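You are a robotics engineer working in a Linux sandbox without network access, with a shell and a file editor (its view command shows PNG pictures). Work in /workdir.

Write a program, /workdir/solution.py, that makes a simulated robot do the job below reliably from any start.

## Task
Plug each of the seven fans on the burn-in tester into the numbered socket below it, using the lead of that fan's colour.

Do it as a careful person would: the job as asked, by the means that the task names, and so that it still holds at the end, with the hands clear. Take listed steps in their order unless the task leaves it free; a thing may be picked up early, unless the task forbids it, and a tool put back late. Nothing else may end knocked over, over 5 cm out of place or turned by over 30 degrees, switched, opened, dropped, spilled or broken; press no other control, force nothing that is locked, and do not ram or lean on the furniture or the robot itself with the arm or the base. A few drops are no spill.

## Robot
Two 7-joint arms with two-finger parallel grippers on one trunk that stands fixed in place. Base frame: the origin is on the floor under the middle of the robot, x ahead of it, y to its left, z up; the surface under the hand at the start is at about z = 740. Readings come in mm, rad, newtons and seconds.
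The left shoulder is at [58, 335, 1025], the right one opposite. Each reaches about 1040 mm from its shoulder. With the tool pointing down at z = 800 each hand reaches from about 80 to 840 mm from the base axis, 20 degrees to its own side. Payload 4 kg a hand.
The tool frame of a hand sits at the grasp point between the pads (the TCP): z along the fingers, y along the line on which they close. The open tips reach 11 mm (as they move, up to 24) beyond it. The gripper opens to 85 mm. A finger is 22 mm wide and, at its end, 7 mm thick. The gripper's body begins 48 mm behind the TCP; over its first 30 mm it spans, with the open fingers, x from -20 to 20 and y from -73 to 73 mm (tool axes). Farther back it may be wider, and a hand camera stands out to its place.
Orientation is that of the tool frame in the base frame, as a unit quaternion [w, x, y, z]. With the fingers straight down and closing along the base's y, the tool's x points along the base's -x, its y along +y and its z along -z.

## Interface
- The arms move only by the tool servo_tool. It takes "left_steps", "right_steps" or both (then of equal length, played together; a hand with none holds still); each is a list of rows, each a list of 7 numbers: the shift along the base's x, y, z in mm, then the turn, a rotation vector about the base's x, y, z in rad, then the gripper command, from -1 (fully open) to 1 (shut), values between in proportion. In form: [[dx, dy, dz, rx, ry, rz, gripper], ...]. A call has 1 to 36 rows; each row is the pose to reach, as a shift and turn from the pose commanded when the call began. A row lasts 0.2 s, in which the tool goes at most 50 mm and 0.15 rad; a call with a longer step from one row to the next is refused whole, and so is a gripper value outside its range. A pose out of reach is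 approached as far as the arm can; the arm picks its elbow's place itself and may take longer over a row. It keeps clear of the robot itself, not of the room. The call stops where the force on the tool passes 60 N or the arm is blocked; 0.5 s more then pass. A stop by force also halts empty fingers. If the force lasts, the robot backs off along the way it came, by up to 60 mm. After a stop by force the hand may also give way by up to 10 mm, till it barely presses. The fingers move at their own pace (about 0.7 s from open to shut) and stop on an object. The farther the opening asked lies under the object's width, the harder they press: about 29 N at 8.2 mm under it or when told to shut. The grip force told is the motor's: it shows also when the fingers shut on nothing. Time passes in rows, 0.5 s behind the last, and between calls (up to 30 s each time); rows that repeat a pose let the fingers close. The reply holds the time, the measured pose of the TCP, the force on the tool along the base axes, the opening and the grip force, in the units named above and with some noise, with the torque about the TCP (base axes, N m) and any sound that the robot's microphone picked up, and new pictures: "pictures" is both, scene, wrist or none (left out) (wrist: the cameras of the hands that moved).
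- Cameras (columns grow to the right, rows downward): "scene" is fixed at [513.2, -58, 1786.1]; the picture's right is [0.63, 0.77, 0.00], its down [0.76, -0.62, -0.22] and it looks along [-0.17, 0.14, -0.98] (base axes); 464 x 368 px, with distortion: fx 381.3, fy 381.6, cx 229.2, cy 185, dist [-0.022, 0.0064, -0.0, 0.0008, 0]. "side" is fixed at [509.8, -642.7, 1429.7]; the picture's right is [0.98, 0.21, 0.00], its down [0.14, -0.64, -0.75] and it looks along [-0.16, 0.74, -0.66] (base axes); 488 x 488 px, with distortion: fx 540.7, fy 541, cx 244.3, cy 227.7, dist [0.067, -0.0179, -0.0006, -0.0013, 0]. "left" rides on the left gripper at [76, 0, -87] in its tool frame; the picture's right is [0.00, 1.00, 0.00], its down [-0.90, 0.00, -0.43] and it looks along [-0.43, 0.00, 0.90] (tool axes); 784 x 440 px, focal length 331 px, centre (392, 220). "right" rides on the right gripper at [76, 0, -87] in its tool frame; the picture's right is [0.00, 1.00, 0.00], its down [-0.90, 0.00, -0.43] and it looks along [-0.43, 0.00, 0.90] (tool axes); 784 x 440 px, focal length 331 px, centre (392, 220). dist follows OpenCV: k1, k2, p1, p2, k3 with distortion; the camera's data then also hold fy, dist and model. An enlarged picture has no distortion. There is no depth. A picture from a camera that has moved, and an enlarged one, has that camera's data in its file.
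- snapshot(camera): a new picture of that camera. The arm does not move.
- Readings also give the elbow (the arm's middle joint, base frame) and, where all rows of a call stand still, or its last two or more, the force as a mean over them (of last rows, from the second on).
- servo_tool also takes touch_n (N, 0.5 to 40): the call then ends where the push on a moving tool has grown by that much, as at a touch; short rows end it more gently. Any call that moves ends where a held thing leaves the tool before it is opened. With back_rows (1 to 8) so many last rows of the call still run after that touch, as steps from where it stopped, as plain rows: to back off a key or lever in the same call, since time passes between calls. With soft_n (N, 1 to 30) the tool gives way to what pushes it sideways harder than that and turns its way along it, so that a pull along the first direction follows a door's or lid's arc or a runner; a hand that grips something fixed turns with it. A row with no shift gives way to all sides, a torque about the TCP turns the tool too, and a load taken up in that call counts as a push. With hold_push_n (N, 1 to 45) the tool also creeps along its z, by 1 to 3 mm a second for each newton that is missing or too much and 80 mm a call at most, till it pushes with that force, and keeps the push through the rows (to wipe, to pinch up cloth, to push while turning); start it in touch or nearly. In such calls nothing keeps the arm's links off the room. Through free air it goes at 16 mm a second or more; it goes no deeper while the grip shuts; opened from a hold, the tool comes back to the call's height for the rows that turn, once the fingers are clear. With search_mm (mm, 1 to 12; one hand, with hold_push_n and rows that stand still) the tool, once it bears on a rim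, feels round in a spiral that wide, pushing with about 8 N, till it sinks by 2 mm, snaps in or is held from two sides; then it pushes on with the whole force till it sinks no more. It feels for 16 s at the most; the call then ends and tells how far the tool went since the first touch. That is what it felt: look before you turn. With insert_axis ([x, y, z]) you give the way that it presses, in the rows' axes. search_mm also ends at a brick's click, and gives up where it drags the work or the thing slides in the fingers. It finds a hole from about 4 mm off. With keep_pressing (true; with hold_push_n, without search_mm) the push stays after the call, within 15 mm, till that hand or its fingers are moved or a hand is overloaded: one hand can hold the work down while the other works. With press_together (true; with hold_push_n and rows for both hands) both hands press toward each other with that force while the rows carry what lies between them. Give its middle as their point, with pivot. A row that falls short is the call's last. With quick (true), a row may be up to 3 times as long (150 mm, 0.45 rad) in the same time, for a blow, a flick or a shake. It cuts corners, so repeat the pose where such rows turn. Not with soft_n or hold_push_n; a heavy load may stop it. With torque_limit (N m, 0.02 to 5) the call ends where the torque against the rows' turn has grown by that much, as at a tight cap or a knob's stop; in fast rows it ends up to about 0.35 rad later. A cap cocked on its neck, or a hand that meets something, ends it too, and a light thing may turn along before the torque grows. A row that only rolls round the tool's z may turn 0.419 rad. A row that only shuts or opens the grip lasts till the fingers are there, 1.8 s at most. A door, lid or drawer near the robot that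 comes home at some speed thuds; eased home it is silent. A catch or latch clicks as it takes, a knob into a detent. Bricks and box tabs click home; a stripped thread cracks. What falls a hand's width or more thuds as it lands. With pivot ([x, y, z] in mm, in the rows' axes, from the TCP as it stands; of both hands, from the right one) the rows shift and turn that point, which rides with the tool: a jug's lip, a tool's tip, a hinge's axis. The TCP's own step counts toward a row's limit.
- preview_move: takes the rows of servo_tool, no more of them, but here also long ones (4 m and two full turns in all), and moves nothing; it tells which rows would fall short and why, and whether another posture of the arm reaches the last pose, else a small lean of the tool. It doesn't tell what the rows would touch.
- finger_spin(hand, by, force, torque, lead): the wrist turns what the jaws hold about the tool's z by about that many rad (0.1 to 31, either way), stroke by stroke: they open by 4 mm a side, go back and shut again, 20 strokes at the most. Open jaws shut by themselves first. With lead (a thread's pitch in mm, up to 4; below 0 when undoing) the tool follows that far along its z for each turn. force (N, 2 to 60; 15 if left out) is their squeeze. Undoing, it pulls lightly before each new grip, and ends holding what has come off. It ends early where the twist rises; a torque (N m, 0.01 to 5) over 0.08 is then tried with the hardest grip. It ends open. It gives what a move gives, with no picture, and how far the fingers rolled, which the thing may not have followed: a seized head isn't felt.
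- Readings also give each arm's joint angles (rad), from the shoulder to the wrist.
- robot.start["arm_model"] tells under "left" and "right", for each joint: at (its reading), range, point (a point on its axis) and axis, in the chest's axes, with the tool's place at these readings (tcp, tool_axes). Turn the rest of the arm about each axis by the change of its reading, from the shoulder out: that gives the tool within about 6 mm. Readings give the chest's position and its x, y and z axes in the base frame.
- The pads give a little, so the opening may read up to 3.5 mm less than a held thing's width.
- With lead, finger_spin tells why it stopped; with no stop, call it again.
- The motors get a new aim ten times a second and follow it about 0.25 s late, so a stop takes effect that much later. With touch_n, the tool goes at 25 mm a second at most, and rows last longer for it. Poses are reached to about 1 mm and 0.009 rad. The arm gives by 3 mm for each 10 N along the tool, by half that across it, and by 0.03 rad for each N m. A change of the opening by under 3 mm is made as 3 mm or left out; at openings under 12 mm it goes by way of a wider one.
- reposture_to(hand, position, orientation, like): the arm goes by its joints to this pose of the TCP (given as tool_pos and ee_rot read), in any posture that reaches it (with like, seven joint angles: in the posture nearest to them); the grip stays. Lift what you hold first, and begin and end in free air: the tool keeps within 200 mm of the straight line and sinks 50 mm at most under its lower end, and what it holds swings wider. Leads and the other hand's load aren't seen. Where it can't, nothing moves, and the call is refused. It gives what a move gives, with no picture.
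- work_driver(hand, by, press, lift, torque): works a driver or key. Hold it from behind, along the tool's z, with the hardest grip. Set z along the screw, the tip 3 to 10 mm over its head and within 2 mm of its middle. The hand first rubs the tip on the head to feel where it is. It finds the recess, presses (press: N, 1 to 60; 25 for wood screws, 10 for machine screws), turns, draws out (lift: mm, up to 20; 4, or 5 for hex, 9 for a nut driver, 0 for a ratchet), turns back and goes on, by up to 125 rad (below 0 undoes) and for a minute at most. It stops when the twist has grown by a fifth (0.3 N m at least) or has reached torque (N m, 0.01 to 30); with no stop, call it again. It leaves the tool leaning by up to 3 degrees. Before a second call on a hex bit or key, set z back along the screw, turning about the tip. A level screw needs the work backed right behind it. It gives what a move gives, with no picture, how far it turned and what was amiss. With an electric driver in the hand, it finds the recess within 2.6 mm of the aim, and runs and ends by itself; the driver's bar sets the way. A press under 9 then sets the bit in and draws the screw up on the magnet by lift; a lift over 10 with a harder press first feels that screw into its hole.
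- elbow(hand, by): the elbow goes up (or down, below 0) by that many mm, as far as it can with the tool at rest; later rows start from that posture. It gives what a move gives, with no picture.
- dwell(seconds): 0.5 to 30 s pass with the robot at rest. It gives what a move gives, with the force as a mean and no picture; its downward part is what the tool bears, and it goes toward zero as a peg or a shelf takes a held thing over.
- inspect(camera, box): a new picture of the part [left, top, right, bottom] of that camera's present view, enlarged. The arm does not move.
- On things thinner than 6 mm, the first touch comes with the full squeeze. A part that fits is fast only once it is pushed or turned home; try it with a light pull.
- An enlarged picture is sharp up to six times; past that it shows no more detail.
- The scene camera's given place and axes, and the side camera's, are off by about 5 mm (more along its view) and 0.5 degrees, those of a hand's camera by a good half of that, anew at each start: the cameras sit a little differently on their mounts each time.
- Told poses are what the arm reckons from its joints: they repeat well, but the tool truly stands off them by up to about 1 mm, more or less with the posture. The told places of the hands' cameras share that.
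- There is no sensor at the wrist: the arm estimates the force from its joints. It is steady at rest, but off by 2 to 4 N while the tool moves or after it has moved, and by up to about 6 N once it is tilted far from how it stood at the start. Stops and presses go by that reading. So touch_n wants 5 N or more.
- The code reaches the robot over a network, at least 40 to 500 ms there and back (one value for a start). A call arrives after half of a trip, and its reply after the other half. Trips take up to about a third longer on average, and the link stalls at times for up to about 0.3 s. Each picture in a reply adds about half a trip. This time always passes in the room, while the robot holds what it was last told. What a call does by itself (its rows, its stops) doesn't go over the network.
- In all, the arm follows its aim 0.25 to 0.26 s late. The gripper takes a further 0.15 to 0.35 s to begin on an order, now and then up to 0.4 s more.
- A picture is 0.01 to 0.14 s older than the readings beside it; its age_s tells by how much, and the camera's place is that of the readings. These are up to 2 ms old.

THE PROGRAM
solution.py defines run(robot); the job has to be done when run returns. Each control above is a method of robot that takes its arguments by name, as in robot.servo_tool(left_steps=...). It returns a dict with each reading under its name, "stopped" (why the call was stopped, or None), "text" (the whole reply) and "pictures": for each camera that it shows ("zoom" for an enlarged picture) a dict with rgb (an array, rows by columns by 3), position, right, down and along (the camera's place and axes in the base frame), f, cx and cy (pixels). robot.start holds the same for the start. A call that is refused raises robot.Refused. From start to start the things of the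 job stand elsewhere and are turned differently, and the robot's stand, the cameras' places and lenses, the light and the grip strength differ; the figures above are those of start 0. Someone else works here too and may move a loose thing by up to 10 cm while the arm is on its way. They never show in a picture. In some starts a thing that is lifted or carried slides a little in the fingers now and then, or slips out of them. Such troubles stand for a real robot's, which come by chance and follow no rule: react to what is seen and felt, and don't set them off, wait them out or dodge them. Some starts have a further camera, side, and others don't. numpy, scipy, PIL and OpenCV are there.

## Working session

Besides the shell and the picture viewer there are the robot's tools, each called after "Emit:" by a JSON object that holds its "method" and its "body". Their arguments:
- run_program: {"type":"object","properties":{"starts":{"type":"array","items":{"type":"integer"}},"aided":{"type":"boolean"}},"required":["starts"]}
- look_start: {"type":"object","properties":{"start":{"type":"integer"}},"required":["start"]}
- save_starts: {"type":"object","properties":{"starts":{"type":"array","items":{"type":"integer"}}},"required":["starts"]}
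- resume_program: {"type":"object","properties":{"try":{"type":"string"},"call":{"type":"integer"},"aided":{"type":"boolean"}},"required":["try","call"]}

Start 0 reads:
time: 0.0
left_tool_pos: [418.5, 191.1, 1126.1]
left_ee_rot: [0.001, 0.0, 1.0, 0.0]
left_force: [0.0, 0.0, 0.0]
left_wrist_torque: [0.0, 0.0, 0.0]
left_opening: 85.3
left_grasp_force: 0.1
left_joint angles: [-0.408, 0.321, -1.096, 1.393, 0.284, 1.595, 2.484]
left_elbow: [173.9, 388.9, 1426.2]
right_tool_pos: [363.3, -95.5, 1177.2]
right_ee_rot: [0.0, -0.001, 1.0, 0.0]
right_force: [0.0, 0.0, 0.0]
right_wrist_torque: [0.0, 0.0, 0.0]
right_opening: 85.3
right_grasp_force: 0.2
right_joint angles: [0.572, 0.178, -0.106, 1.243, 0.017, 1.723, 2.47]
right_elbow: [125.1, -295.1, 1439.0]
chest position: [0.0, -0.1, 1024.7]
chest axes: [[1.0, 0.0004, 0.0], [-0.0004, 1.0, 0.0], [0.0, 0.0, 1.0]]
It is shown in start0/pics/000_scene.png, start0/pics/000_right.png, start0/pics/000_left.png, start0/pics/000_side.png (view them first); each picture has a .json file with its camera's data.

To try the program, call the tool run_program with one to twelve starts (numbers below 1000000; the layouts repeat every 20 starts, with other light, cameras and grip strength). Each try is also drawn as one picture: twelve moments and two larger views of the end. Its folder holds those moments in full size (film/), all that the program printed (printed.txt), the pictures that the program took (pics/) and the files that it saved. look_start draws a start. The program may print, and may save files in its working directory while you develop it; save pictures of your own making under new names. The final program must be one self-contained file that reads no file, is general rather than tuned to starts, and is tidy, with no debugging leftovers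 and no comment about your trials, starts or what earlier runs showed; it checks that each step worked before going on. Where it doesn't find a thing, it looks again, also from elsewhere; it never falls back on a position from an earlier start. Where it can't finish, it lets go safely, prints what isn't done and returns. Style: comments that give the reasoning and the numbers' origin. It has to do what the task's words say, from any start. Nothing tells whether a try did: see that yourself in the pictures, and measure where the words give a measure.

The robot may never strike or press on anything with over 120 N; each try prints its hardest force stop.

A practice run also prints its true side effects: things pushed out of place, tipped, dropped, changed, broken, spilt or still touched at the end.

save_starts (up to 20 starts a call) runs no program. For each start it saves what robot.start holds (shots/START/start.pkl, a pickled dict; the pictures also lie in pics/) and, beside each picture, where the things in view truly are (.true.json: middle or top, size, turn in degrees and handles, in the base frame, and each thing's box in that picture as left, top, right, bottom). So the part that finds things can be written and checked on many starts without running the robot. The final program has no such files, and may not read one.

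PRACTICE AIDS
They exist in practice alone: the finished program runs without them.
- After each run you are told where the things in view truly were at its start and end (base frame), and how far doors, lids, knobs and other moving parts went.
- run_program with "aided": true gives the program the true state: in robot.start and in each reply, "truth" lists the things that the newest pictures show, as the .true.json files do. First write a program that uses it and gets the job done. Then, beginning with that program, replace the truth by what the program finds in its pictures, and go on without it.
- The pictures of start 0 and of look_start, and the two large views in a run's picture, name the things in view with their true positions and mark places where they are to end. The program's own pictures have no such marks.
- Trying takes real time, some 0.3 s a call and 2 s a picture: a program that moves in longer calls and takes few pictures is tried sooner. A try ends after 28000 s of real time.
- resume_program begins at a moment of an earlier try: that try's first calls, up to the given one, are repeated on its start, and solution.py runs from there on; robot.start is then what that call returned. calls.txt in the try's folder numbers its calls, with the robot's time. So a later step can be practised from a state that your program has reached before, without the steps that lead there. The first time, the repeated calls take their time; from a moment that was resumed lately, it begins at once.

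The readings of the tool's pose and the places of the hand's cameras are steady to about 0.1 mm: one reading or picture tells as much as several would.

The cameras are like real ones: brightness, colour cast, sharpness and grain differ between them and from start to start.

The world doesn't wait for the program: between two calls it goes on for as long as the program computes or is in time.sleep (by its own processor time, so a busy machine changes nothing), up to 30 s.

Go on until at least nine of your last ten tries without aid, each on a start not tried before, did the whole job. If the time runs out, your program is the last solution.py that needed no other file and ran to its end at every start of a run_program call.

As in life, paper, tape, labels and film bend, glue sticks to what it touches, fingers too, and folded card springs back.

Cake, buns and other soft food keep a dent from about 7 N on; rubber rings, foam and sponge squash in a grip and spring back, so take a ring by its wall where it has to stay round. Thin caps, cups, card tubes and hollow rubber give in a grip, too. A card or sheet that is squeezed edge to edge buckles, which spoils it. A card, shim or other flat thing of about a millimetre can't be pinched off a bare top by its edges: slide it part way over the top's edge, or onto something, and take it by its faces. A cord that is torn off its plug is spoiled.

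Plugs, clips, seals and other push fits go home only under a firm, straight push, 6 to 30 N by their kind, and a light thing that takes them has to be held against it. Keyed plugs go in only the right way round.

```bash
cd /workdir; ls -laR . | head -50; cat start0/pics/*.json; nproc; free -g; python3 -V; pip list 2>/dev/null
```

```text
.:
total 16
drwxr-xr-x  4 agent agent 4096 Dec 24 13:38 .
drwxr-xr-x 22 root  root  4096 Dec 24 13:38 ..
drwxr-xr-x  2 agent agent 4096 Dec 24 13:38 pics
drwxr-xr-x  3 agent agent 4096 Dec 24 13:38 start0

./pics:
total 8
drwxr-xr-x 2 agent agent 4096 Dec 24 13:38 .
drwxr-xr-x 4 agent agent 4096 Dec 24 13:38 ..

./start0:
total 12
drwxr-xr-x 3 agent agent 4096 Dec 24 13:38 .
drwxr-xr-x 4 agent agent 4096 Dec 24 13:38 ..
drwxr-xr-x 2 agent agent 4096 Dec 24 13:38 pics

./start0/pics:
total 1496
drwxr-xr-x 2 agent agent   4096 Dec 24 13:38 .
drwxr-xr-x 3 agent agent   4096 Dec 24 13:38 ..
-rw-r--r-- 1 agent agent    193 Jan  1  1970 000_left.json
-rw-r--r-- 1 agent agent 495445 Jan  1  1970 000_left.png
-rw-r--r-- 1 agent agent    192 Jan  1  1970 000_right.json
-rw-r--r-- 1 agent agent 430104 Jan  1  1970 000_right.png
-rw-r--r-- 1 agent agent    270 Jan  1  1970 000_scene.json
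-rw-r--r-- 1 agent agent 251968 Jan  1  1970 000_scene.png
-rw-r--r-- 1 agent agent    275 Jan  1  1970 000_side.json
-rw-r--r-- 1 agent agent 323204 Jan  1  1970 000_side.png
{"position": [342.3, 190.8, 1213.3], "right": [-0.0002, 1.0, 0.0001], "down": [0.9018, 0.0001, 0.4323], "along": [0.4323, 0.0003, -0.9018], "f": 331.2, "cx": 392.0, "cy": 220.0, "age_s": 0.037}{"position": [286.6, -95.6, 1265.0], "right": [-0.0017, 1.0, 0.0013], "down": [0.9025, 0.001, 0.4306], "along": [0.4306, 0.0019, -0.9025], "f": 331.2, "cx": 392.0, "cy": 220.0, "age_s": 0.024}{"position": [513.2, -58.0, 1786.1], "right": [0.6322, 0.7748, 0.0], "down": [0.7566, -0.6173, -0.2158], "along": [-0.1672, 0.1365, -0.9764], "f": 381.3, "cx": 229.2, "cy": 185.0, "fy": 381.6, "dist": [-0.022, 0.0064, -0.0, 0.0008, 0], "model": "radial", "age_s": 0.106}{"position": [509.8, -642.7, 1429.7], "right": [0.9783, 0.2071, 0.0], "down": [0.1359, -0.6419, -0.7547], "along": [-0.1563, 0.7383, -0.6561], "f": 540.7, "cx": 244.3, "cy": 227.7, "fy": 541.0, "dist": [0.067, -0.0179, -0.0006, -0.0013, 0], "model": "radial", "age_s": 0.096}2
               total        used        free      shared  buff/cache   available
Mem:               3           0           3           0           0           3
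Swap:              0           0           0
Python 3.13.15
```

View /workdir/start0/pics/000_scene.png

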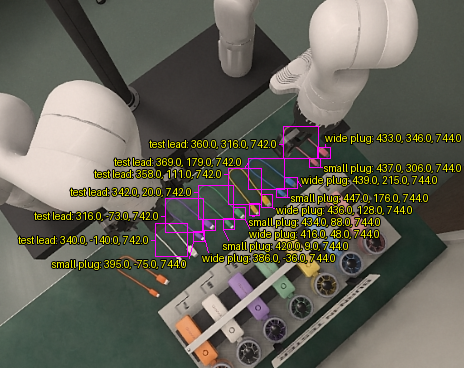

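View /workdir/start0/pics/000_right.png

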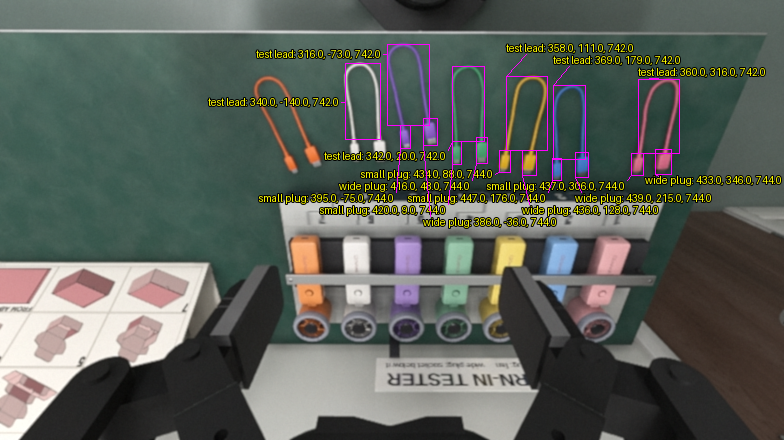

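View /workdir/start0/pics/000_left.png

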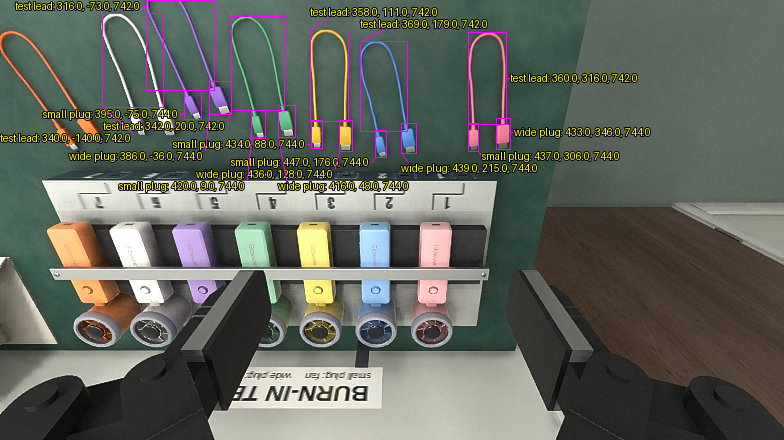

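View /workdir/start0/pics/000_side.png

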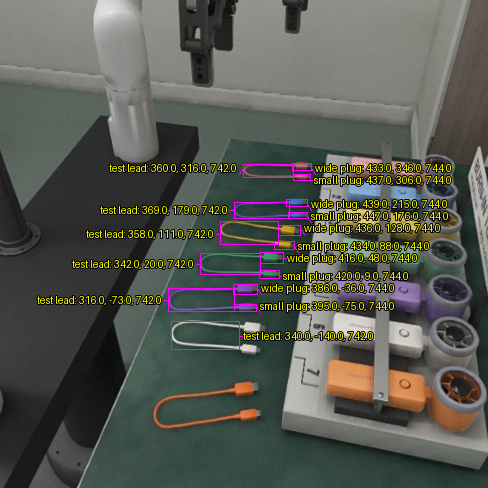

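Emit:
{"method": "save_starts", "body": {"starts": [0,1,2,3,4,5,6,7,8,9,10,11,12,13,14,15,16,17,18,19]}}

```text
shots/0: start.pkl, pics/000_scene.true.json, pics/000_right.true.json, pics/000_left.true.json, pics/000_side.true.json
shots/1: start.pkl, pics/000_scene.true.json, pics/000_right.true.json, pics/000_left.true.json, pics/000_side.true.json
shots/2: start.pkl, pics/000_scene.true.json, pics/000_right.true.json, pics/000_left.true.json, pics/000_side.true.json
shots/3: start.pkl, pics/000_scene.true.json, pics/000_right.true.json, pics/000_left.true.json, pics/000_side.true.json
shots/4: start.pkl, pics/000_scene.true.json, pics/000_right.true.json, pics/000_left.true.json, pics/000_side.true.json
shots/5: start.pkl, pics/000_scene.true.json, pics/000_right.true.json, pics/000_left.true.json, pics/000_side.true.json
shots/6: start.pkl, pics/000_scene.true.json, pics/000_right.true.json, pics/000_left.true.json, pics/000_side.true.json
shots/7: start.pkl, pics/000_scene.true.json, pics/000_right.true.json, pics/000_left.true.json, pics/000_side.true.json
shots/8: start.pkl, pics/000_scene.true.json, pics/000_right.true.json, pics/000_left.true.json, pics/000_side.true.json
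shots/9: start.pkl, pics/000_scene.true.json, pics/000_right.true.json, pics/000_left.true.json, pics/000_side.true.json
shots/10: start.pkl, pics/000_scene.true.json, pics/000_right.true.json, pics/000_left.true.json, pics/000_side.true.json
shots/11: start.pkl, pics/000_scene.true.json, pics/000_right.true.json, pics/000_left.true.json, pics/000_side.true.json
shots/12: start.pkl, pics/000_scene.true.json, pics/000_right.true.json, pics/000_left.true.json, pics/000_side.true.json
shots/13: start.pkl, pics/000_scene.true.json, pics/000_right.true.json, pics/000_left.true.json, pics/000_side.true.json
shots/14: start.pkl, pics/000_scene.true.json, pics/000_right.true.json, pics/000_left.true.json, pics/000_side.true.json
shots/15: start.pkl, pics/000_scene.true.json, pics/000_right.true.json, pics/000_left.true.json, pics/000_side.true.json
shots/16: start.pkl, pics/000_scene.true.json, pics/000_right.true.json, pics/000_left.true.json, pics/000_side.true.json
shots/17: start.pkl, pics/000_scene.true.json, pics/000_right.true.json, pics/000_left.true.json, pics/000_side.true.json
shots/18: start.pkl, pics/000_scene.true.json, pics/000_right.true.json, pics/000_left.true.json, pics/000_side.true.json
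shots/19: start.pkl, pics/000_scene.true.json, pics/000_right.true.json, pics/000_left.true.json, pics/000_side.true.json
```

Emit:
{"method": "look_start", "body": {"start": 1}}

```text
time: 0.0
left_tool_pos: [433.7, 150.0, 1127.4]
left_ee_rot: [0.001, 0.0, 1.0, -0.001]
left_force: [0.0, 0.0, 0.0]
left_wrist_torque: [0.0, 0.0, 0.0]
left_opening: 85.2
left_grasp_force: 0.0
left_joint angles: [0.031, 0.291, -0.592, 1.306, 0.161, 1.59, 2.543]
left_elbow: [177.0, 333.0, 1428.9]
right_tool_pos: [427.9, -168.5, 1101.6]
right_ee_rot: [0.0, 0.0, 1.0, 0.0]
right_force: [0.0, 0.0, 0.0]
right_wrist_torque: [0.0, 0.0, 0.0]
right_opening: 85.2
right_grasp_force: 0.0
right_joint angles: [-0.192, 0.307, -0.841, 1.419, 0.229, 1.513, 2.505]
right_elbow: [179.0, -360.8, 1427.1]
chest position: [0.0, 0.1, 1024.6]
chest axes: [[1.0, 0.0, 0.0], [0.0, 1.0, 0.0], [0.0, 0.0, 1.0]]
pictures: runs/002_start1/pics/000_scene.png, runs/002_start1/pics/000_right.png, runs/002_start1/pics/000_left.png, runs/002_start1/pics/000_side.png
```

```bash
cd /workdir; ls -R shots/0; cat shots/0/pics/000_scene.true.json; python3 -c "
import pickle,numpy,scipy,cv2
print(numpy.__version__,scipy.__version__,cv2.__version__)
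d=pickle.load(open('shots/0/start.pkl','rb'))
for k,v in d.items():
    if k=='pictures':
        for c,p in v.items(): print(c,{a:(b if a!='rgb' else b.shape) for a,b in p.items()})
    else: print(k,v)
"
```

```text
shots/0:
pics
start.pkl

shots/0/pics:
000_left.json
000_left.png
000_left.true.json
000_right.json
000_right.png
000_right.true.json
000_scene.json
000_scene.png
000_scene.true.json
000_side.json
000_side.png
000_side.true.json
{"time_s": 0.0, "things": [{"name": "test lead", "centre": [360.0, 316.0, 742.0], "corners": [[316.0, 324.0, 742.0], [319.0, 296.0, 742.0], [420.0, 304.0, 744.0], [413.0, 343.0, 744.0]], "top_z": 745.0, "box": [283, 126, 318, 158]}, {"name": "wide plug", "centre": [433.0, 346.0, 744.0], "size": [17.0, 9.0, 40.0], "yaw": -83.0, "tilt": 90, "foot_top_z": [740.0, 749.0], "box": [317, 147, 330, 158]}, {"name": "small plug", "centre": [437.0, 306.0, 744.0], "size": [12.0, 8.0, 36.0], "yaw": -83.0, "tilt": 90, "foot_top_z": [740.0, 748.0], "box": [309, 158, 320, 167]}, {"name": "test lead", "centre": [369.0, 179.0, 742.0], "corners": [[322.0, 180.0, 742.0], [330.0, 156.0, 742.0], [429.0, 172.0, 744.0], [419.0, 211.0, 744.0]], "top_z": 745.0, "box": [248, 158, 284, 189]}, {"name": "wide plug", "centre": [439.0, 215.0, 744.0], "size": [17.0, 9.0, 40.0], "yaw": -78.0, "tilt": 90, "foot_top_z": [740.0, 749.0], "box": [284, 177, 297, 188]}, {"name": "small plug", "centre": [447.0, 176.0, 744.0], "size": [12.0, 8.0, 36.0], "yaw": -78.0, "tilt": 90, "foot_top_z": [740.0, 748.0], "box": [276, 188, 287, 197]}, {"name": "test lead", "centre": [358.0, 111.0, 742.0], "corners": [[314.0, 96.0, 742.0], [416.0, 89.0, 744.0], [416.0, 129.0, 744.0], [315.0, 128.0, 742.0]], "top_z": 745.0, "box": [228, 168, 261, 204]}, {"name": "wide plug", "centre": [436.0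, 128.0, 744.0], "size": [17.0, 9.0, 40.0], "yaw": -92.0, "tilt": 90, "foot_top_z": [740.0, 749.0], "box": [261, 194, 272, 207]}, {"name": "small plug", "centre": [434.0, 88.0, 744.0], "size": [12.0, 8.0, 36.0], "yaw": -92.0, "tilt": 90, "foot_top_z": [740.0, 748.0], "box": [249, 203, 259, 215]}, {"name": "test lead", "centre": [342.0, 20.0, 742.0], "corners": [[297.0, 25.0, 742.0], [304.0, -3.0, 742.0], [402.0, 7.0, 744.0], [396.0, 46.0, 744.0]], "top_z": 745.0, "box": [198, 185, 233, 219]}, {"name": "wide plug", "centre": [416.0, 48.0, 744.0], "size": [17.0, 9.0, 40.0], "yaw": -84.0, "tilt": 90, "foot_top_z": [740.0, 749.0], "box": [233, 207, 245, 219]}, {"name": "small plug", "centre": [420.0, 9.0, 744.0], "size": [12.0, 8.0, 36.0], "yaw": -84.0, "tilt": 90, "foot_top_z": [740.0, 748.0], "box": [223, 218, 234, 229]}, {"name": "test lead", "centre": [316.0, -73.0, 742.0], "corners": [[270.0, -69.0, 742.0], [277.0, -99.0, 742.0], [378.0, -79.0, 744.0], [366.0, -40.0, 744.0]], "top_z": 745.0, "box": [165, 198, 203, 232]}, {"name": "wide plug", "centre": [386.0, -36.0, 744.0], "size": [17.0, 9.0, 40.0], "yaw": -77.0, "tilt": 90, "foot_top_z": [740.0, 749.0], "box": [202, 219, 215, 230]}, {"name": "small plug", "centre": [395.0, -75.0, 744.0], "size": [12.0, 8.0, 36.0], "yaw": -77.0, "tilt": 90, "foot_top_z": [740.0, 748.0], "box": [193, 231, 204, 241]}, {"name": "test lead", "centre": [340.0, -140.0, 742.0], "corners": [[295.0, -132.0, 742.0], [301.0, -160.0, 742.0], [399.0, -155.0, 744.0], [395.0, -116.0, 744.0]], "top_z": 745.0, "box": [155, 223, 187, 256]}]}2.3.5 1.16.1 4.12.0
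stopped None
text time: 0.0
left_tool_pos: [418.5, 191.1, 1126.1]
left_ee_rot: [0.001, 0.0, 1.0, 0.0]
left_force: [0.0, 0.0, 0.0]
left_wrist_torque: [0.0, 0.0, 0.0]
left_opening: 85.3
left_grasp_force: 0.1
left_joint angles: [-0.408, 0.321, -1.096, 1.393, 0.284, 1.595, 2.484]
left_elbow: [173.9, 388.9, 1426.2]
right_tool_pos: [363.3, -95.5, 1177.2]
right_ee_rot: [0.0, -0.001, 1.0, 0.0]
right_force: [0.0, 0.0, 0.0]
right_wrist_torque: [0.0, 0.0, 0.0]
right_opening: 85.3
right_grasp_force: 0.2
right_joint angles: [0.572, 0.178, -0.106, 1.243, 0.017, 1.723, 2.47]
right_elbow: [125.1, -295.1, 1439.0]
chest position: [0.0, -0.1, 1024.7]
chest axes: [[1.0, 0.0004, 0.0], [-0.0004, 1.0, 0.0], [0.0, 0.0, 1.0]]
time 0.0
left_tool_pos [418.5, 191.1, 1126.1]
left_ee_rot [0.001, 0.0, 1.0, 0.0]
left_force [0.0, 0.0, 0.0]
left_wrist_torque [0.0, 0.0, 0.0]
left_opening 85.3
left_grasp_force 0.1
left_joint angles [-0.408, 0.321, -1.096, 1.393, 0.284, 1.595, 2.484]
left_elbow [173.9, 388.9, 1426.2]
right_tool_pos [363.3, -95.5, 1177.2]
right_ee_rot [0.0, -0.001, 1.0, 0.0]
right_force [0.0, 0.0, 0.0]
right_wrist_torque [0.0, 0.0, 0.0]
right_opening 85.3
right_grasp_force 0.2
right_joint angles [0.572, 0.178, -0.106, 1.243, 0.017, 1.723, 2.47]
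right_elbow [125.1, -295.1, 1439.0]
chest position [0.0, -0.1, 1024.7]
chest axes [[1.0, 0.0004, 0.0], [-0.0004, 1.0, 0.0], [0.0, 0.0, 1.0]]
scene {'position': array([ 513.2,  -58. , 1786.1]), 'right': array([0.6322, 0.7748, 0.    ]), 'down': array([ 0.7566, -0.6173, -0.2158]), 'along': array([-0.1672,  0.1365, -0.9764]), 'f': 381.3, 'cx': 229.2, 'cy': 185.0, 'fy': 381.6, 'dist': array([-0.022 ,  0.0064, -0.    ,  0.0008,  0.    ]), 'model': 'radial', 'age_s': 0.106, 'rgb': (368, 464, 3)}
right {'position': array([ 286.6,  -95.6, 1265. ]), 'right': array([-0.0017,  1.    ,  0.0013]), 'down': array([0.9025, 0.001 , 0.4306]), 'along': array([ 0.4306,  0.0019, -0.9025]), 'f': 331.2, 'cx': 392.0, 'cy': 220.0, 'age_s': 0.024, 'rgb': (440, 784, 3)}
left {'position': array([ 342.3,  190.8, 1213.3]), 'right': array([-2.e-04,  1.e+00,  1.e-04]), 'down': array([9.018e-01, 1.000e-04, 4.323e-01]), 'along': array([ 4.323e-01,  3.000e-04, -9.018e-01]), 'f': 331.2, 'cx': 392.0, 'cy': 220.0, 'age_s': 0.037, 'rgb': (440, 784, 3)}
side {'position': array([ 509.8, -642.7, 1429.7]), 'right': array([0.9783, 0.2071, 0.    ]), 'down': array([ 0.1359, -0.6419, -0.7547]), 'along': array([-0.1563,  0.7383, -0.6561]), 'f': 540.7, 'cx': 244.3, 'cy': 227.7, 'fy': 541.0, 'dist': array([ 0.067 , -0.0179, -0.0006, -0.0013,  0.    ]), 'model': 'radial', 'age_s': 0.096, 'rgb': (488, 488, 3)}
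arm_model {'left': {'at': [-0.40753, 0.32184, -1.09537, 1.39295, 0.28519, 1.59453, 2.48308], 'range': [[-3.05433, 3.05433], [-2.19911, 2.19911], [-3.05433, 3.05433], [0.03491, 2.53073], [-3.05433, 3.05433], [-2.04204, 2.04204], [-3.05433, 3.05433]], 'point': [[60.0, 330.0, -128.4], [57.9, 334.9, 0.0], [116.4, 367.2, 199.6], [173.7, 388.7, 401.0], [334.7, 256.4, 408.0], [418.4, 191.4, 410.7], [418.5, 191.2, 243.3]], 'axis': [[0.0, 0.0, -1.0], [-0.3964, 0.9181, 0.0], [0.2903, 0.1253, 0.9487], [0.5929, 0.7546, -0.2812], [0.7906, -0.6118, 0.0253], [0.612, 0.7909, 0.0001], [0.0012, -0.0009, -1.0]], 'slides': [False, False, False, False, False, False, False], 'tcp': [418.7, 191.0, 101.2], 'tool_axes': [[-1.0, 0.0001, -0.0012], [0.0001, 1.0, -0.0009], [0.0012, -0.0009, -1.0]]}, 'right': {'at': [0.57212, 0.17715, -0.10559, 1.24267, 0.01815, 1.72281, 2.46982], 'range': [[-3.05433, 3.05433], [-2.19911, 2.19911], [-3.05433, 3.05433], [0.03491, 2.53073], [-3.05433, 3.05433], [-2.04204, 2.04204], [-3.05433, 3.05433]], 'point': [[60.0, -330.0, -128.4], [62.9, -334.5, 0.0], [97.5, -319.8, 207.1], [124.7, -294.7, 414.3], [281.8, -161.3, 445.9], [363.6, -95.9, 462.0], [363.4, -95.7, 294.5]], 'axis': [[0.0, 0.0, 1.0], [-0.5415, 0.8407, 0.0], [-0.1482, -0.0955, -0.9843], [-0.6257, 0.7799, 0.0186], [-0.7728, -0.6164, -0.1513], [-0.6236, 0.7817, 0.0006], [0.0005, -0.0003, 1.0]], 'slides': [False, False, False, False, False, False, False], 'tcp': [363.3, -95.6, 152.5], 'tool_axes': [[-1.0, -0.0017, 0.0005], [-0.0017, 1.0, 0.0003], [-0.0005, 0.0003, -1.0]]}}
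```

View /workdir/runs/002_start1/pics/000_side.png

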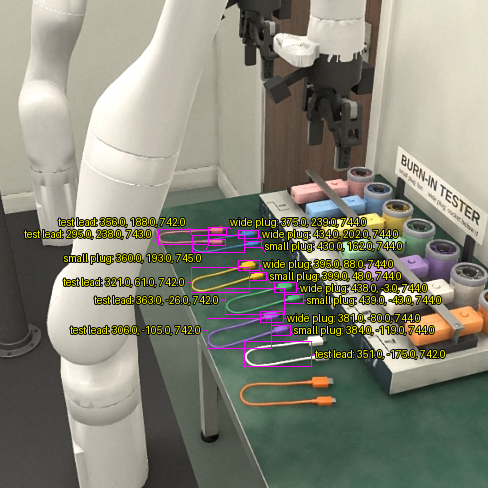

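```bash
cd /workdir; mkdir -p v; python3 -c "
import pickle,numpy as np,cv2,json
for cam in ['left','right','scene','side']:
  ims=[]
  for s in range(20):
    d=pickle.load(open(f'shots/{s}/start.pkl','rb'))
    if cam in d['pictures']:
        im=d['pictures'][cam]['rgb'][:,:,::-1].copy()
        if cam in('scene','side'): print(s,cam,im.shape,d['pictures'][cam]['position'],d['pictures'][cam]['f'])
        else: print(s,cam,d[cam+'_tool_pos'],d['pictures'][cam]['f'],d['chest position'],im.shape)
    else: im=np.zeros((10,10,3),np.uint8)
    im=cv2.resize(im,(490,275) if cam in('left','right') else (400,400),interpolation=cv2.INTER_AREA)
    cv2.putText(im,str(s),(5,20),0,.7,(0,255,255),2)
    ims.append(im)
  cv2.imwrite(f'v/all_{cam}.png',np.vstack([np.hstack(ims[i:i+4]) for i in range(0,20,4)]))
names=set()
import glob
for f in glob.glob('shots/*/pics/*.true.json'):
    for t in json.load(open(f))['things']: names.add(t['name'])
print(names)
"
```

```text
0 left [418.5, 191.1, 1126.1] 331.2 [0.0, -0.1, 1024.7] (440, 784, 3)
1 left [433.7, 150.0, 1127.4] 331.2 [0.0, 0.1, 1024.6] (440, 784, 3)
2 left [421.7, 183.6, 1107.4] 331.2 [0.0, -0.1, 1024.9] (440, 784, 3)
3 left [413.9, 199.9, 1075.8] 331.2 [-0.0, 0.1, 1024.9] (440, 784, 3)
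4 left [470.8, 414.0, 1080.3] 331.2 [0.0, 0.1, 1024.9] (440, 784, 3)
5 left [446.7, 108.6, 1076.7] 331.2 [-0.0, -0.0, 1024.8] (440, 784, 3)
6 left [427.3, 169.5, 1112.3] 331.2 [0.1, -0.2, 1024.8] (440, 784, 3)
7 left [348.9, 141.1, 1159.1] 331.2 [0.0, -0.0, 1024.8] (440, 784, 3)
8 left [472.9, 268.0, 1075.8] 331.2 [0.2, -0.2, 1024.8] (440, 784, 3)
9 left [404.5, 218.2, 1095.0] 331.2 [0.2, -0.0, 1024.9] (440, 784, 3)
10 left [387.4, 248.2, 1147.2] 331.2 [0.1, 0.1, 1024.8] (440, 784, 3)
11 left [393.8, 236.7, 1114.8] 331.2 [-0.1, -0.1, 1024.8] (440, 784, 3)
12 left [406.6, 214.7, 1123.4] 331.2 [0.2, 0.1, 1025.0] (440, 784, 3)
13 left [359.7, 286.2, 1172.3] 331.2 [-0.0, 0.1, 1024.8] (440, 784, 3)
14 left [395.1, 373.0, 1174.8] 331.2 [0.0, 0.0, 1024.9] (440, 784, 3)
15 left [414.7, 199.4, 1074.9] 331.2 [0.0, 0.0, 1024.7] (440, 784, 3)
16 left [519.6, 396.3, 1098.7] 331.2 [-0.0, -0.1, 1024.7] (440, 784, 3)
17 left [410.6, 206.7, 1095.7] 331.2 [-0.1, -0.0, 1024.9] (440, 784, 3)
18 left [381.3, 256.4, 1147.1] 331.2 [-0.0, 0.1, 1024.8] (440, 784, 3)
19 left [414.5, 198.5, 1121.5] 331.2 [0.0, -0.1, 1024.8] (440, 784, 3)
0 right [363.3, -95.5, 1177.2] 331.2 [0.0, -0.1, 1024.7] (440, 784, 3)
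1 right [427.9, -168.5, 1101.6] 331.2 [0.0, 0.1, 1024.6] (440, 784, 3)
2 right [345.9, -147.9, 1168.4] 331.2 [0.0, -0.1, 1024.9] (440, 784, 3)
3 right [441.1, -128.2, 1126.5] 331.2 [-0.0, 0.1, 1024.9] (440, 784, 3)
4 right [448.2, -102.6, 1081.1] 331.2 [0.0, 0.1, 1024.9] (440, 784, 3)
5 right [404.3, -219.0, 1150.5] 331.2 [-0.0, -0.0, 1024.8] (440, 784, 3)
6 right [444.1, -118.4, 1132.2] 331.2 [0.1, -0.2, 1024.8] (440, 784, 3)
7 right [366.2, -85.6, 1176.4] 331.2 [0.0, -0.0, 1024.8] (440, 784, 3)
8 right [434.6, -151.1, 1109.7] 331.2 [0.2, -0.2, 1024.8] (440, 784, 3)
9 right [451.1, -86.4, 1102.6] 331.2 [0.2, -0.0, 1024.9] (440, 784, 3)
10 right [374.3, -33.5, 1075.2] 331.2 [0.1, 0.1, 1024.8] (440, 784, 3)
11 right [455.4, -64.3, 1141.9] 331.2 [-0.1, -0.1, 1024.8] (440, 784, 3)
12 right [453.6, -77.5, 1048.7] 331.2 [0.2, 0.1, 1025.0] (440, 784, 3)
13 right [454.3, -71.9, 1073.3] 331.2 [-0.0, 0.1, 1024.8] (440, 784, 3)
14 right [375.3, -31.4, 1074.6] 331.2 [0.0, 0.0, 1024.9] (440, 784, 3)
15 right [350.4, -137.3, 1166.8] 331.2 [0.0, 0.0, 1024.7] (440, 784, 3)
16 right [374.8, -33.0, 1076.1] 331.2 [-0.0, -0.1, 1024.7] (440, 784, 3)
17 right [431.8, -158.2, 1109.4] 331.2 [-0.1, -0.0, 1024.9] (440, 784, 3)
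18 right [449.0, -98.9, 1106.1] 331.2 [-0.0, 0.1, 1024.8] (440, 784, 3)
19 right [465.9, -279.9, 1083.0] 331.2 [0.0, -0.1, 1024.8] (440, 784, 3)
0 scene (368, 464, 3) [ 513.2  -58.  1786.1] 381.3
1 scene (368, 464, 3) [ 305.2  680.8 1346.7] 376.1
2 scene (368, 464, 3) [ 800.2  141.5 2091.5] 485.7
3 scene (368, 464, 3) [ 401.4  802.8 1194.6] 376.7
4 scene (368, 464, 3) [ 196.4  620.6 1609.1] 439.4
5 scene (368, 464, 3) [ 323.8  662.3 1392.6] 382.8
6 scene (368, 464, 3) [ 211.7  799.7 1095.1] 399.2
7 scene (368, 464, 3) [ -31.3  707.7 1079.6] 439.8
8 scene (368, 464, 3) [ 255.7  840.8 1256.8] 382.5
9 scene (368, 464, 3) [ 574.3  107.7 1759.9] 417.4
10 scene (368, 464, 3) [ 465.7  -30.9 1771.3] 429.9
11 scene (368, 464, 3) [ 667.2   70.1 1777.4] 485.7
12 scene (368, 464, 3) [ -58.9  730.4 1181.3] 440.7
13 scene (368, 464, 3) [ 381.4  160.5 1770.9] 394.6
14 scene (368, 464, 3) [  95.5  841.1 1232. ] 399.7
15 scene (368, 464, 3) [ 575.7 -184.1 1758.2] 364.0
16 scene (368, 464, 3) [ 516.1  189.4 1769.2] 438.6
17 scene (368, 464, 3) [ 526.6   47.  1802.2] 414.0
18 scene (368, 464, 3) [ 746.8  232.8 1727.4] 442.8
19 scene (368, 464, 3) [  86.8  713.1 1243.7] 423.2
0 side (488, 488, 3) [ 509.8 -642.7 1429.7] 540.7
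1 side (488, 488, 3) [  26.7 -995.  1512.3] 685.3
2 side (488, 488, 3) [ 596.   703.4 1450.7] 488.4
3 side (488, 488, 3) [ 687.2 -685.4 1869.3] 685.3
4 side (488, 488, 3) [  96.  1079.8 2193.5] 685.3
5 side (488, 488, 3) [  115.5 -1021.3  1572.6] 685.3
6 side (488, 488, 3) [ 726.6  398.8 1619.4] 505.9
7 side (488, 488, 3) [ 172.8 -596.9 1408.3] 567.4
8 side (488, 488, 3) [ 609.4 -582.4 1450.1] 541.1
9 side (488, 488, 3) [ 719.   653.9 1440.6] 484.4
10 side (488, 488, 3) [ 676.9 -517.3 1426.1] 506.7
11 side (488, 488, 3) [ 324.5 -628.6 1413.5] 527.8
12 side (488, 488, 3) [ 642.   697.7 1528.4] 503.0
13 side (488, 488, 3) [ 645.1 -890.2 1552. ] 685.3
14 side (488, 488, 3) [ 690.2  493.1 1600.6] 577.6
15 side (488, 488, 3) [ 712.5  722.3 1839.5] 685.3
16 side (488, 488, 3) [ 637.8 -373.5 1539.1] 539.8
17 side (488, 488, 3) [ 643.3 1296.5 1902.9] 685.3
18 side (488, 488, 3) [ 326.4  877.5 1874.6] 685.3
19 side (488, 488, 3) [ 658.2  432.  1539. ] 468.4
{'wide plug', 'small plug', 'test lead'}
```

View /workdir/v/all_right.png

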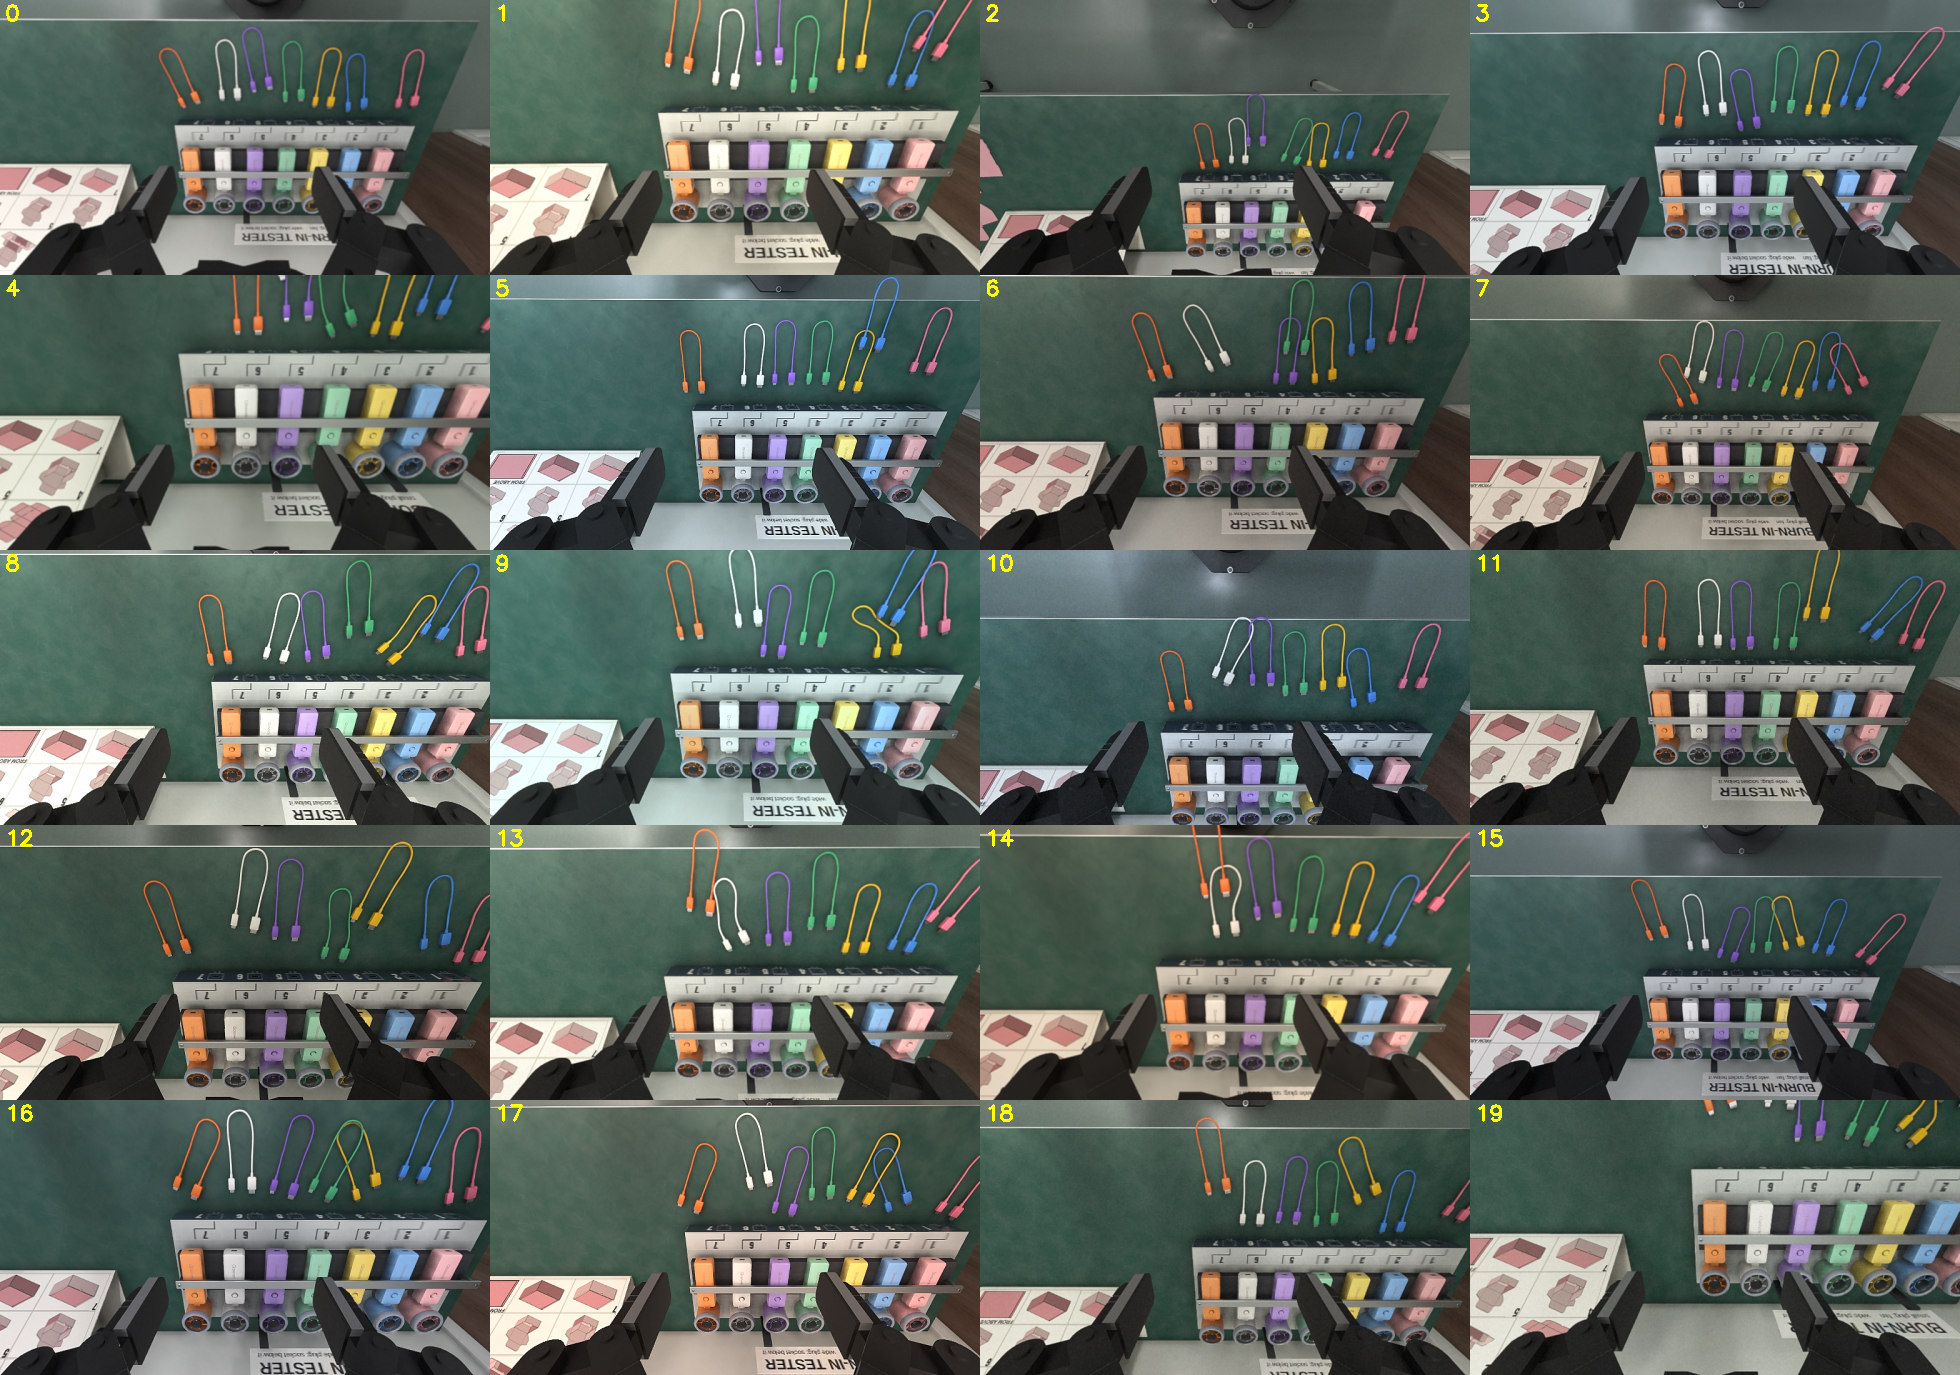

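View /workdir/v/all_scene.png

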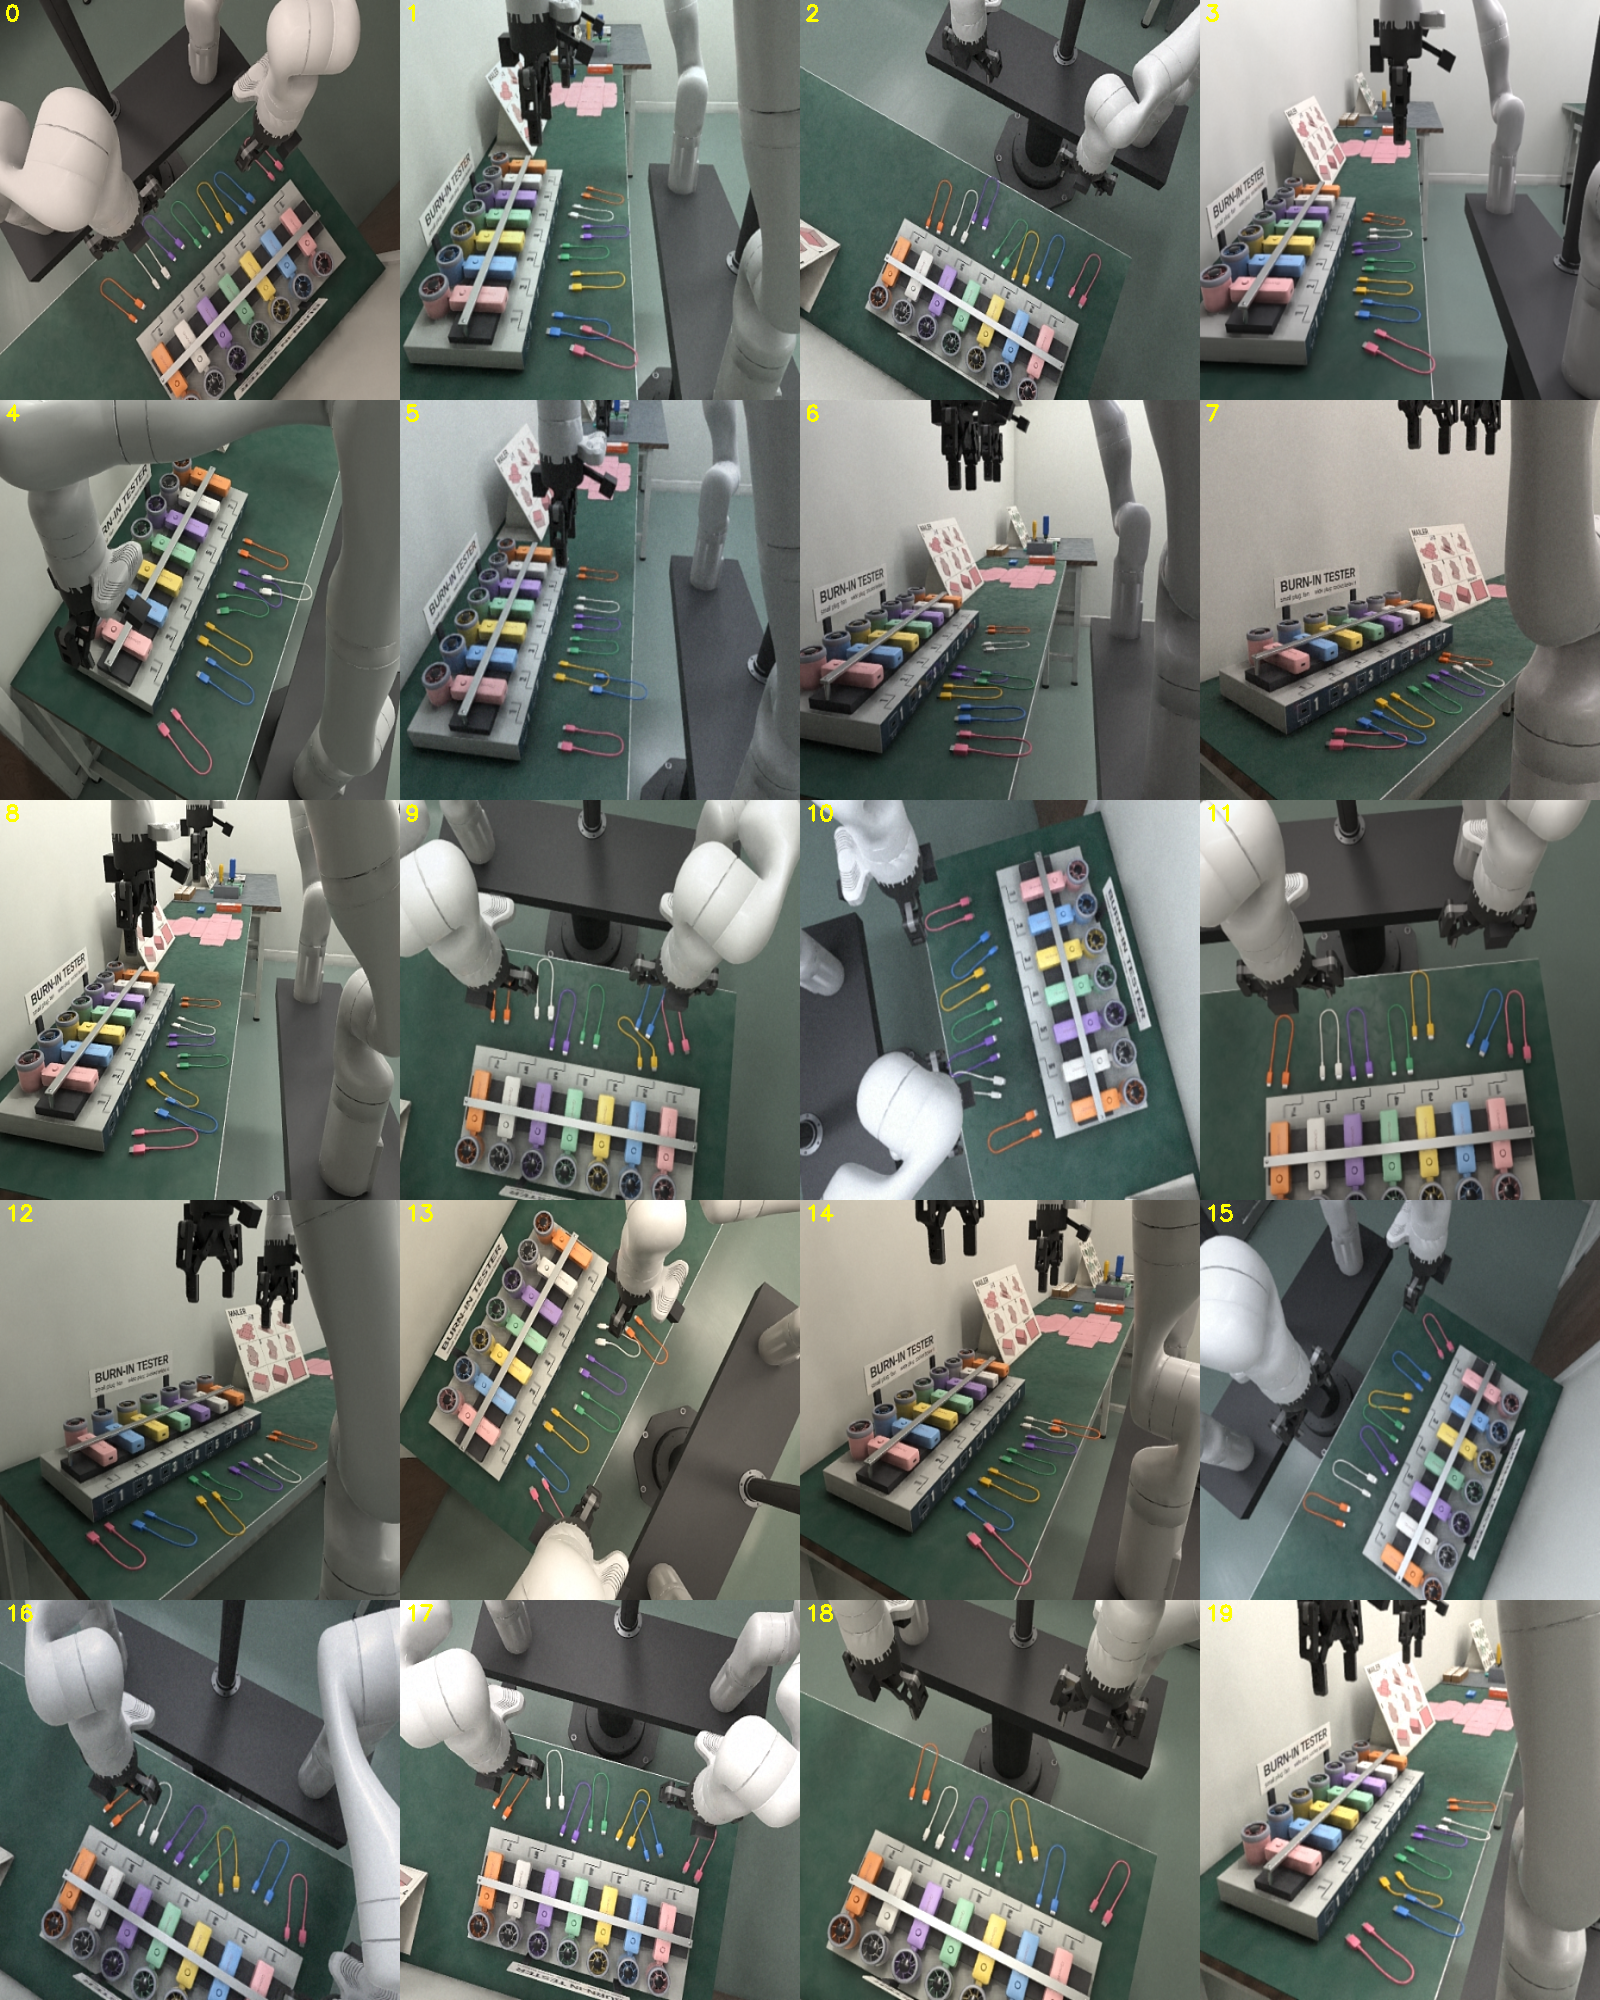

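```bash
cd /workdir; cat > solution.py <<'EOF'
import numpy as np, pickle
from scipy.spatial.transform import Rotation as Rot
def R_of(q): return Rot.from_quat([q[1],q[2],q[3],q[0]]).as_matrix()
DOWN=np.diag([-1.,1,-1])
def pose(pitch=0,yaw=0): # pitch>0: fingers point forward
    return Rot.from_euler('z',yaw,degrees=True).as_matrix()@Rot.from_euler('y',-pitch,degrees=True).as_matrix()@DOWN
def run(robot):
    st={'r':robot.start}
    log=[]
    def go(h,p,R,g=-1,pics='wrist'):
        r=st['r']; p0=np.array(r[h+'_tool_pos']); R0=R_of(r[h+'_ee_rot'])
        d=np.array(p)-p0; w=Rot.from_matrix(R@R0.T).as_rotvec()
        n=int(max(np.linalg.norm(d)/40,np.linalg.norm(w)/.12))+1
        rows=[list(d*i/n)+list(w*i/n)+[g] for i in range(1,n+1)]; rows+=[rows[-1]]*2
        r=robot.servo_tool(**{h+'_steps':rows},pictures=pics); st['r']=r
        print(r['text']); log.append(r)
        return r
    go('right',[380,-300,1050],pose(),pics='none')
    go('left',[400,100,950],pose())
    go('left',[400,100,870],pose(30))
    go('left',[430,100,800],pose(30))
    for b in ([292,120,492,232],[292,220,492,332],[292,20,492,132]): log.append(robot.inspect(camera='left',box=b))
    go('left',[430,250,800],pose(30))
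    go('left',[430,-100,800],pose(30))
    go('left',[450,100,790],pose(0))
    go('left',[450,100,840],pose(0),pics='both')
    go('left',[520,100,860],pose(0))
    go('left',[350,100,800],pose(0))
    go('left',[350,100,800],pose(0),g=1,pics='both')
    pickle.dump(log,open('log.pkl','wb'))
EOF
```

```text
(no output)
```

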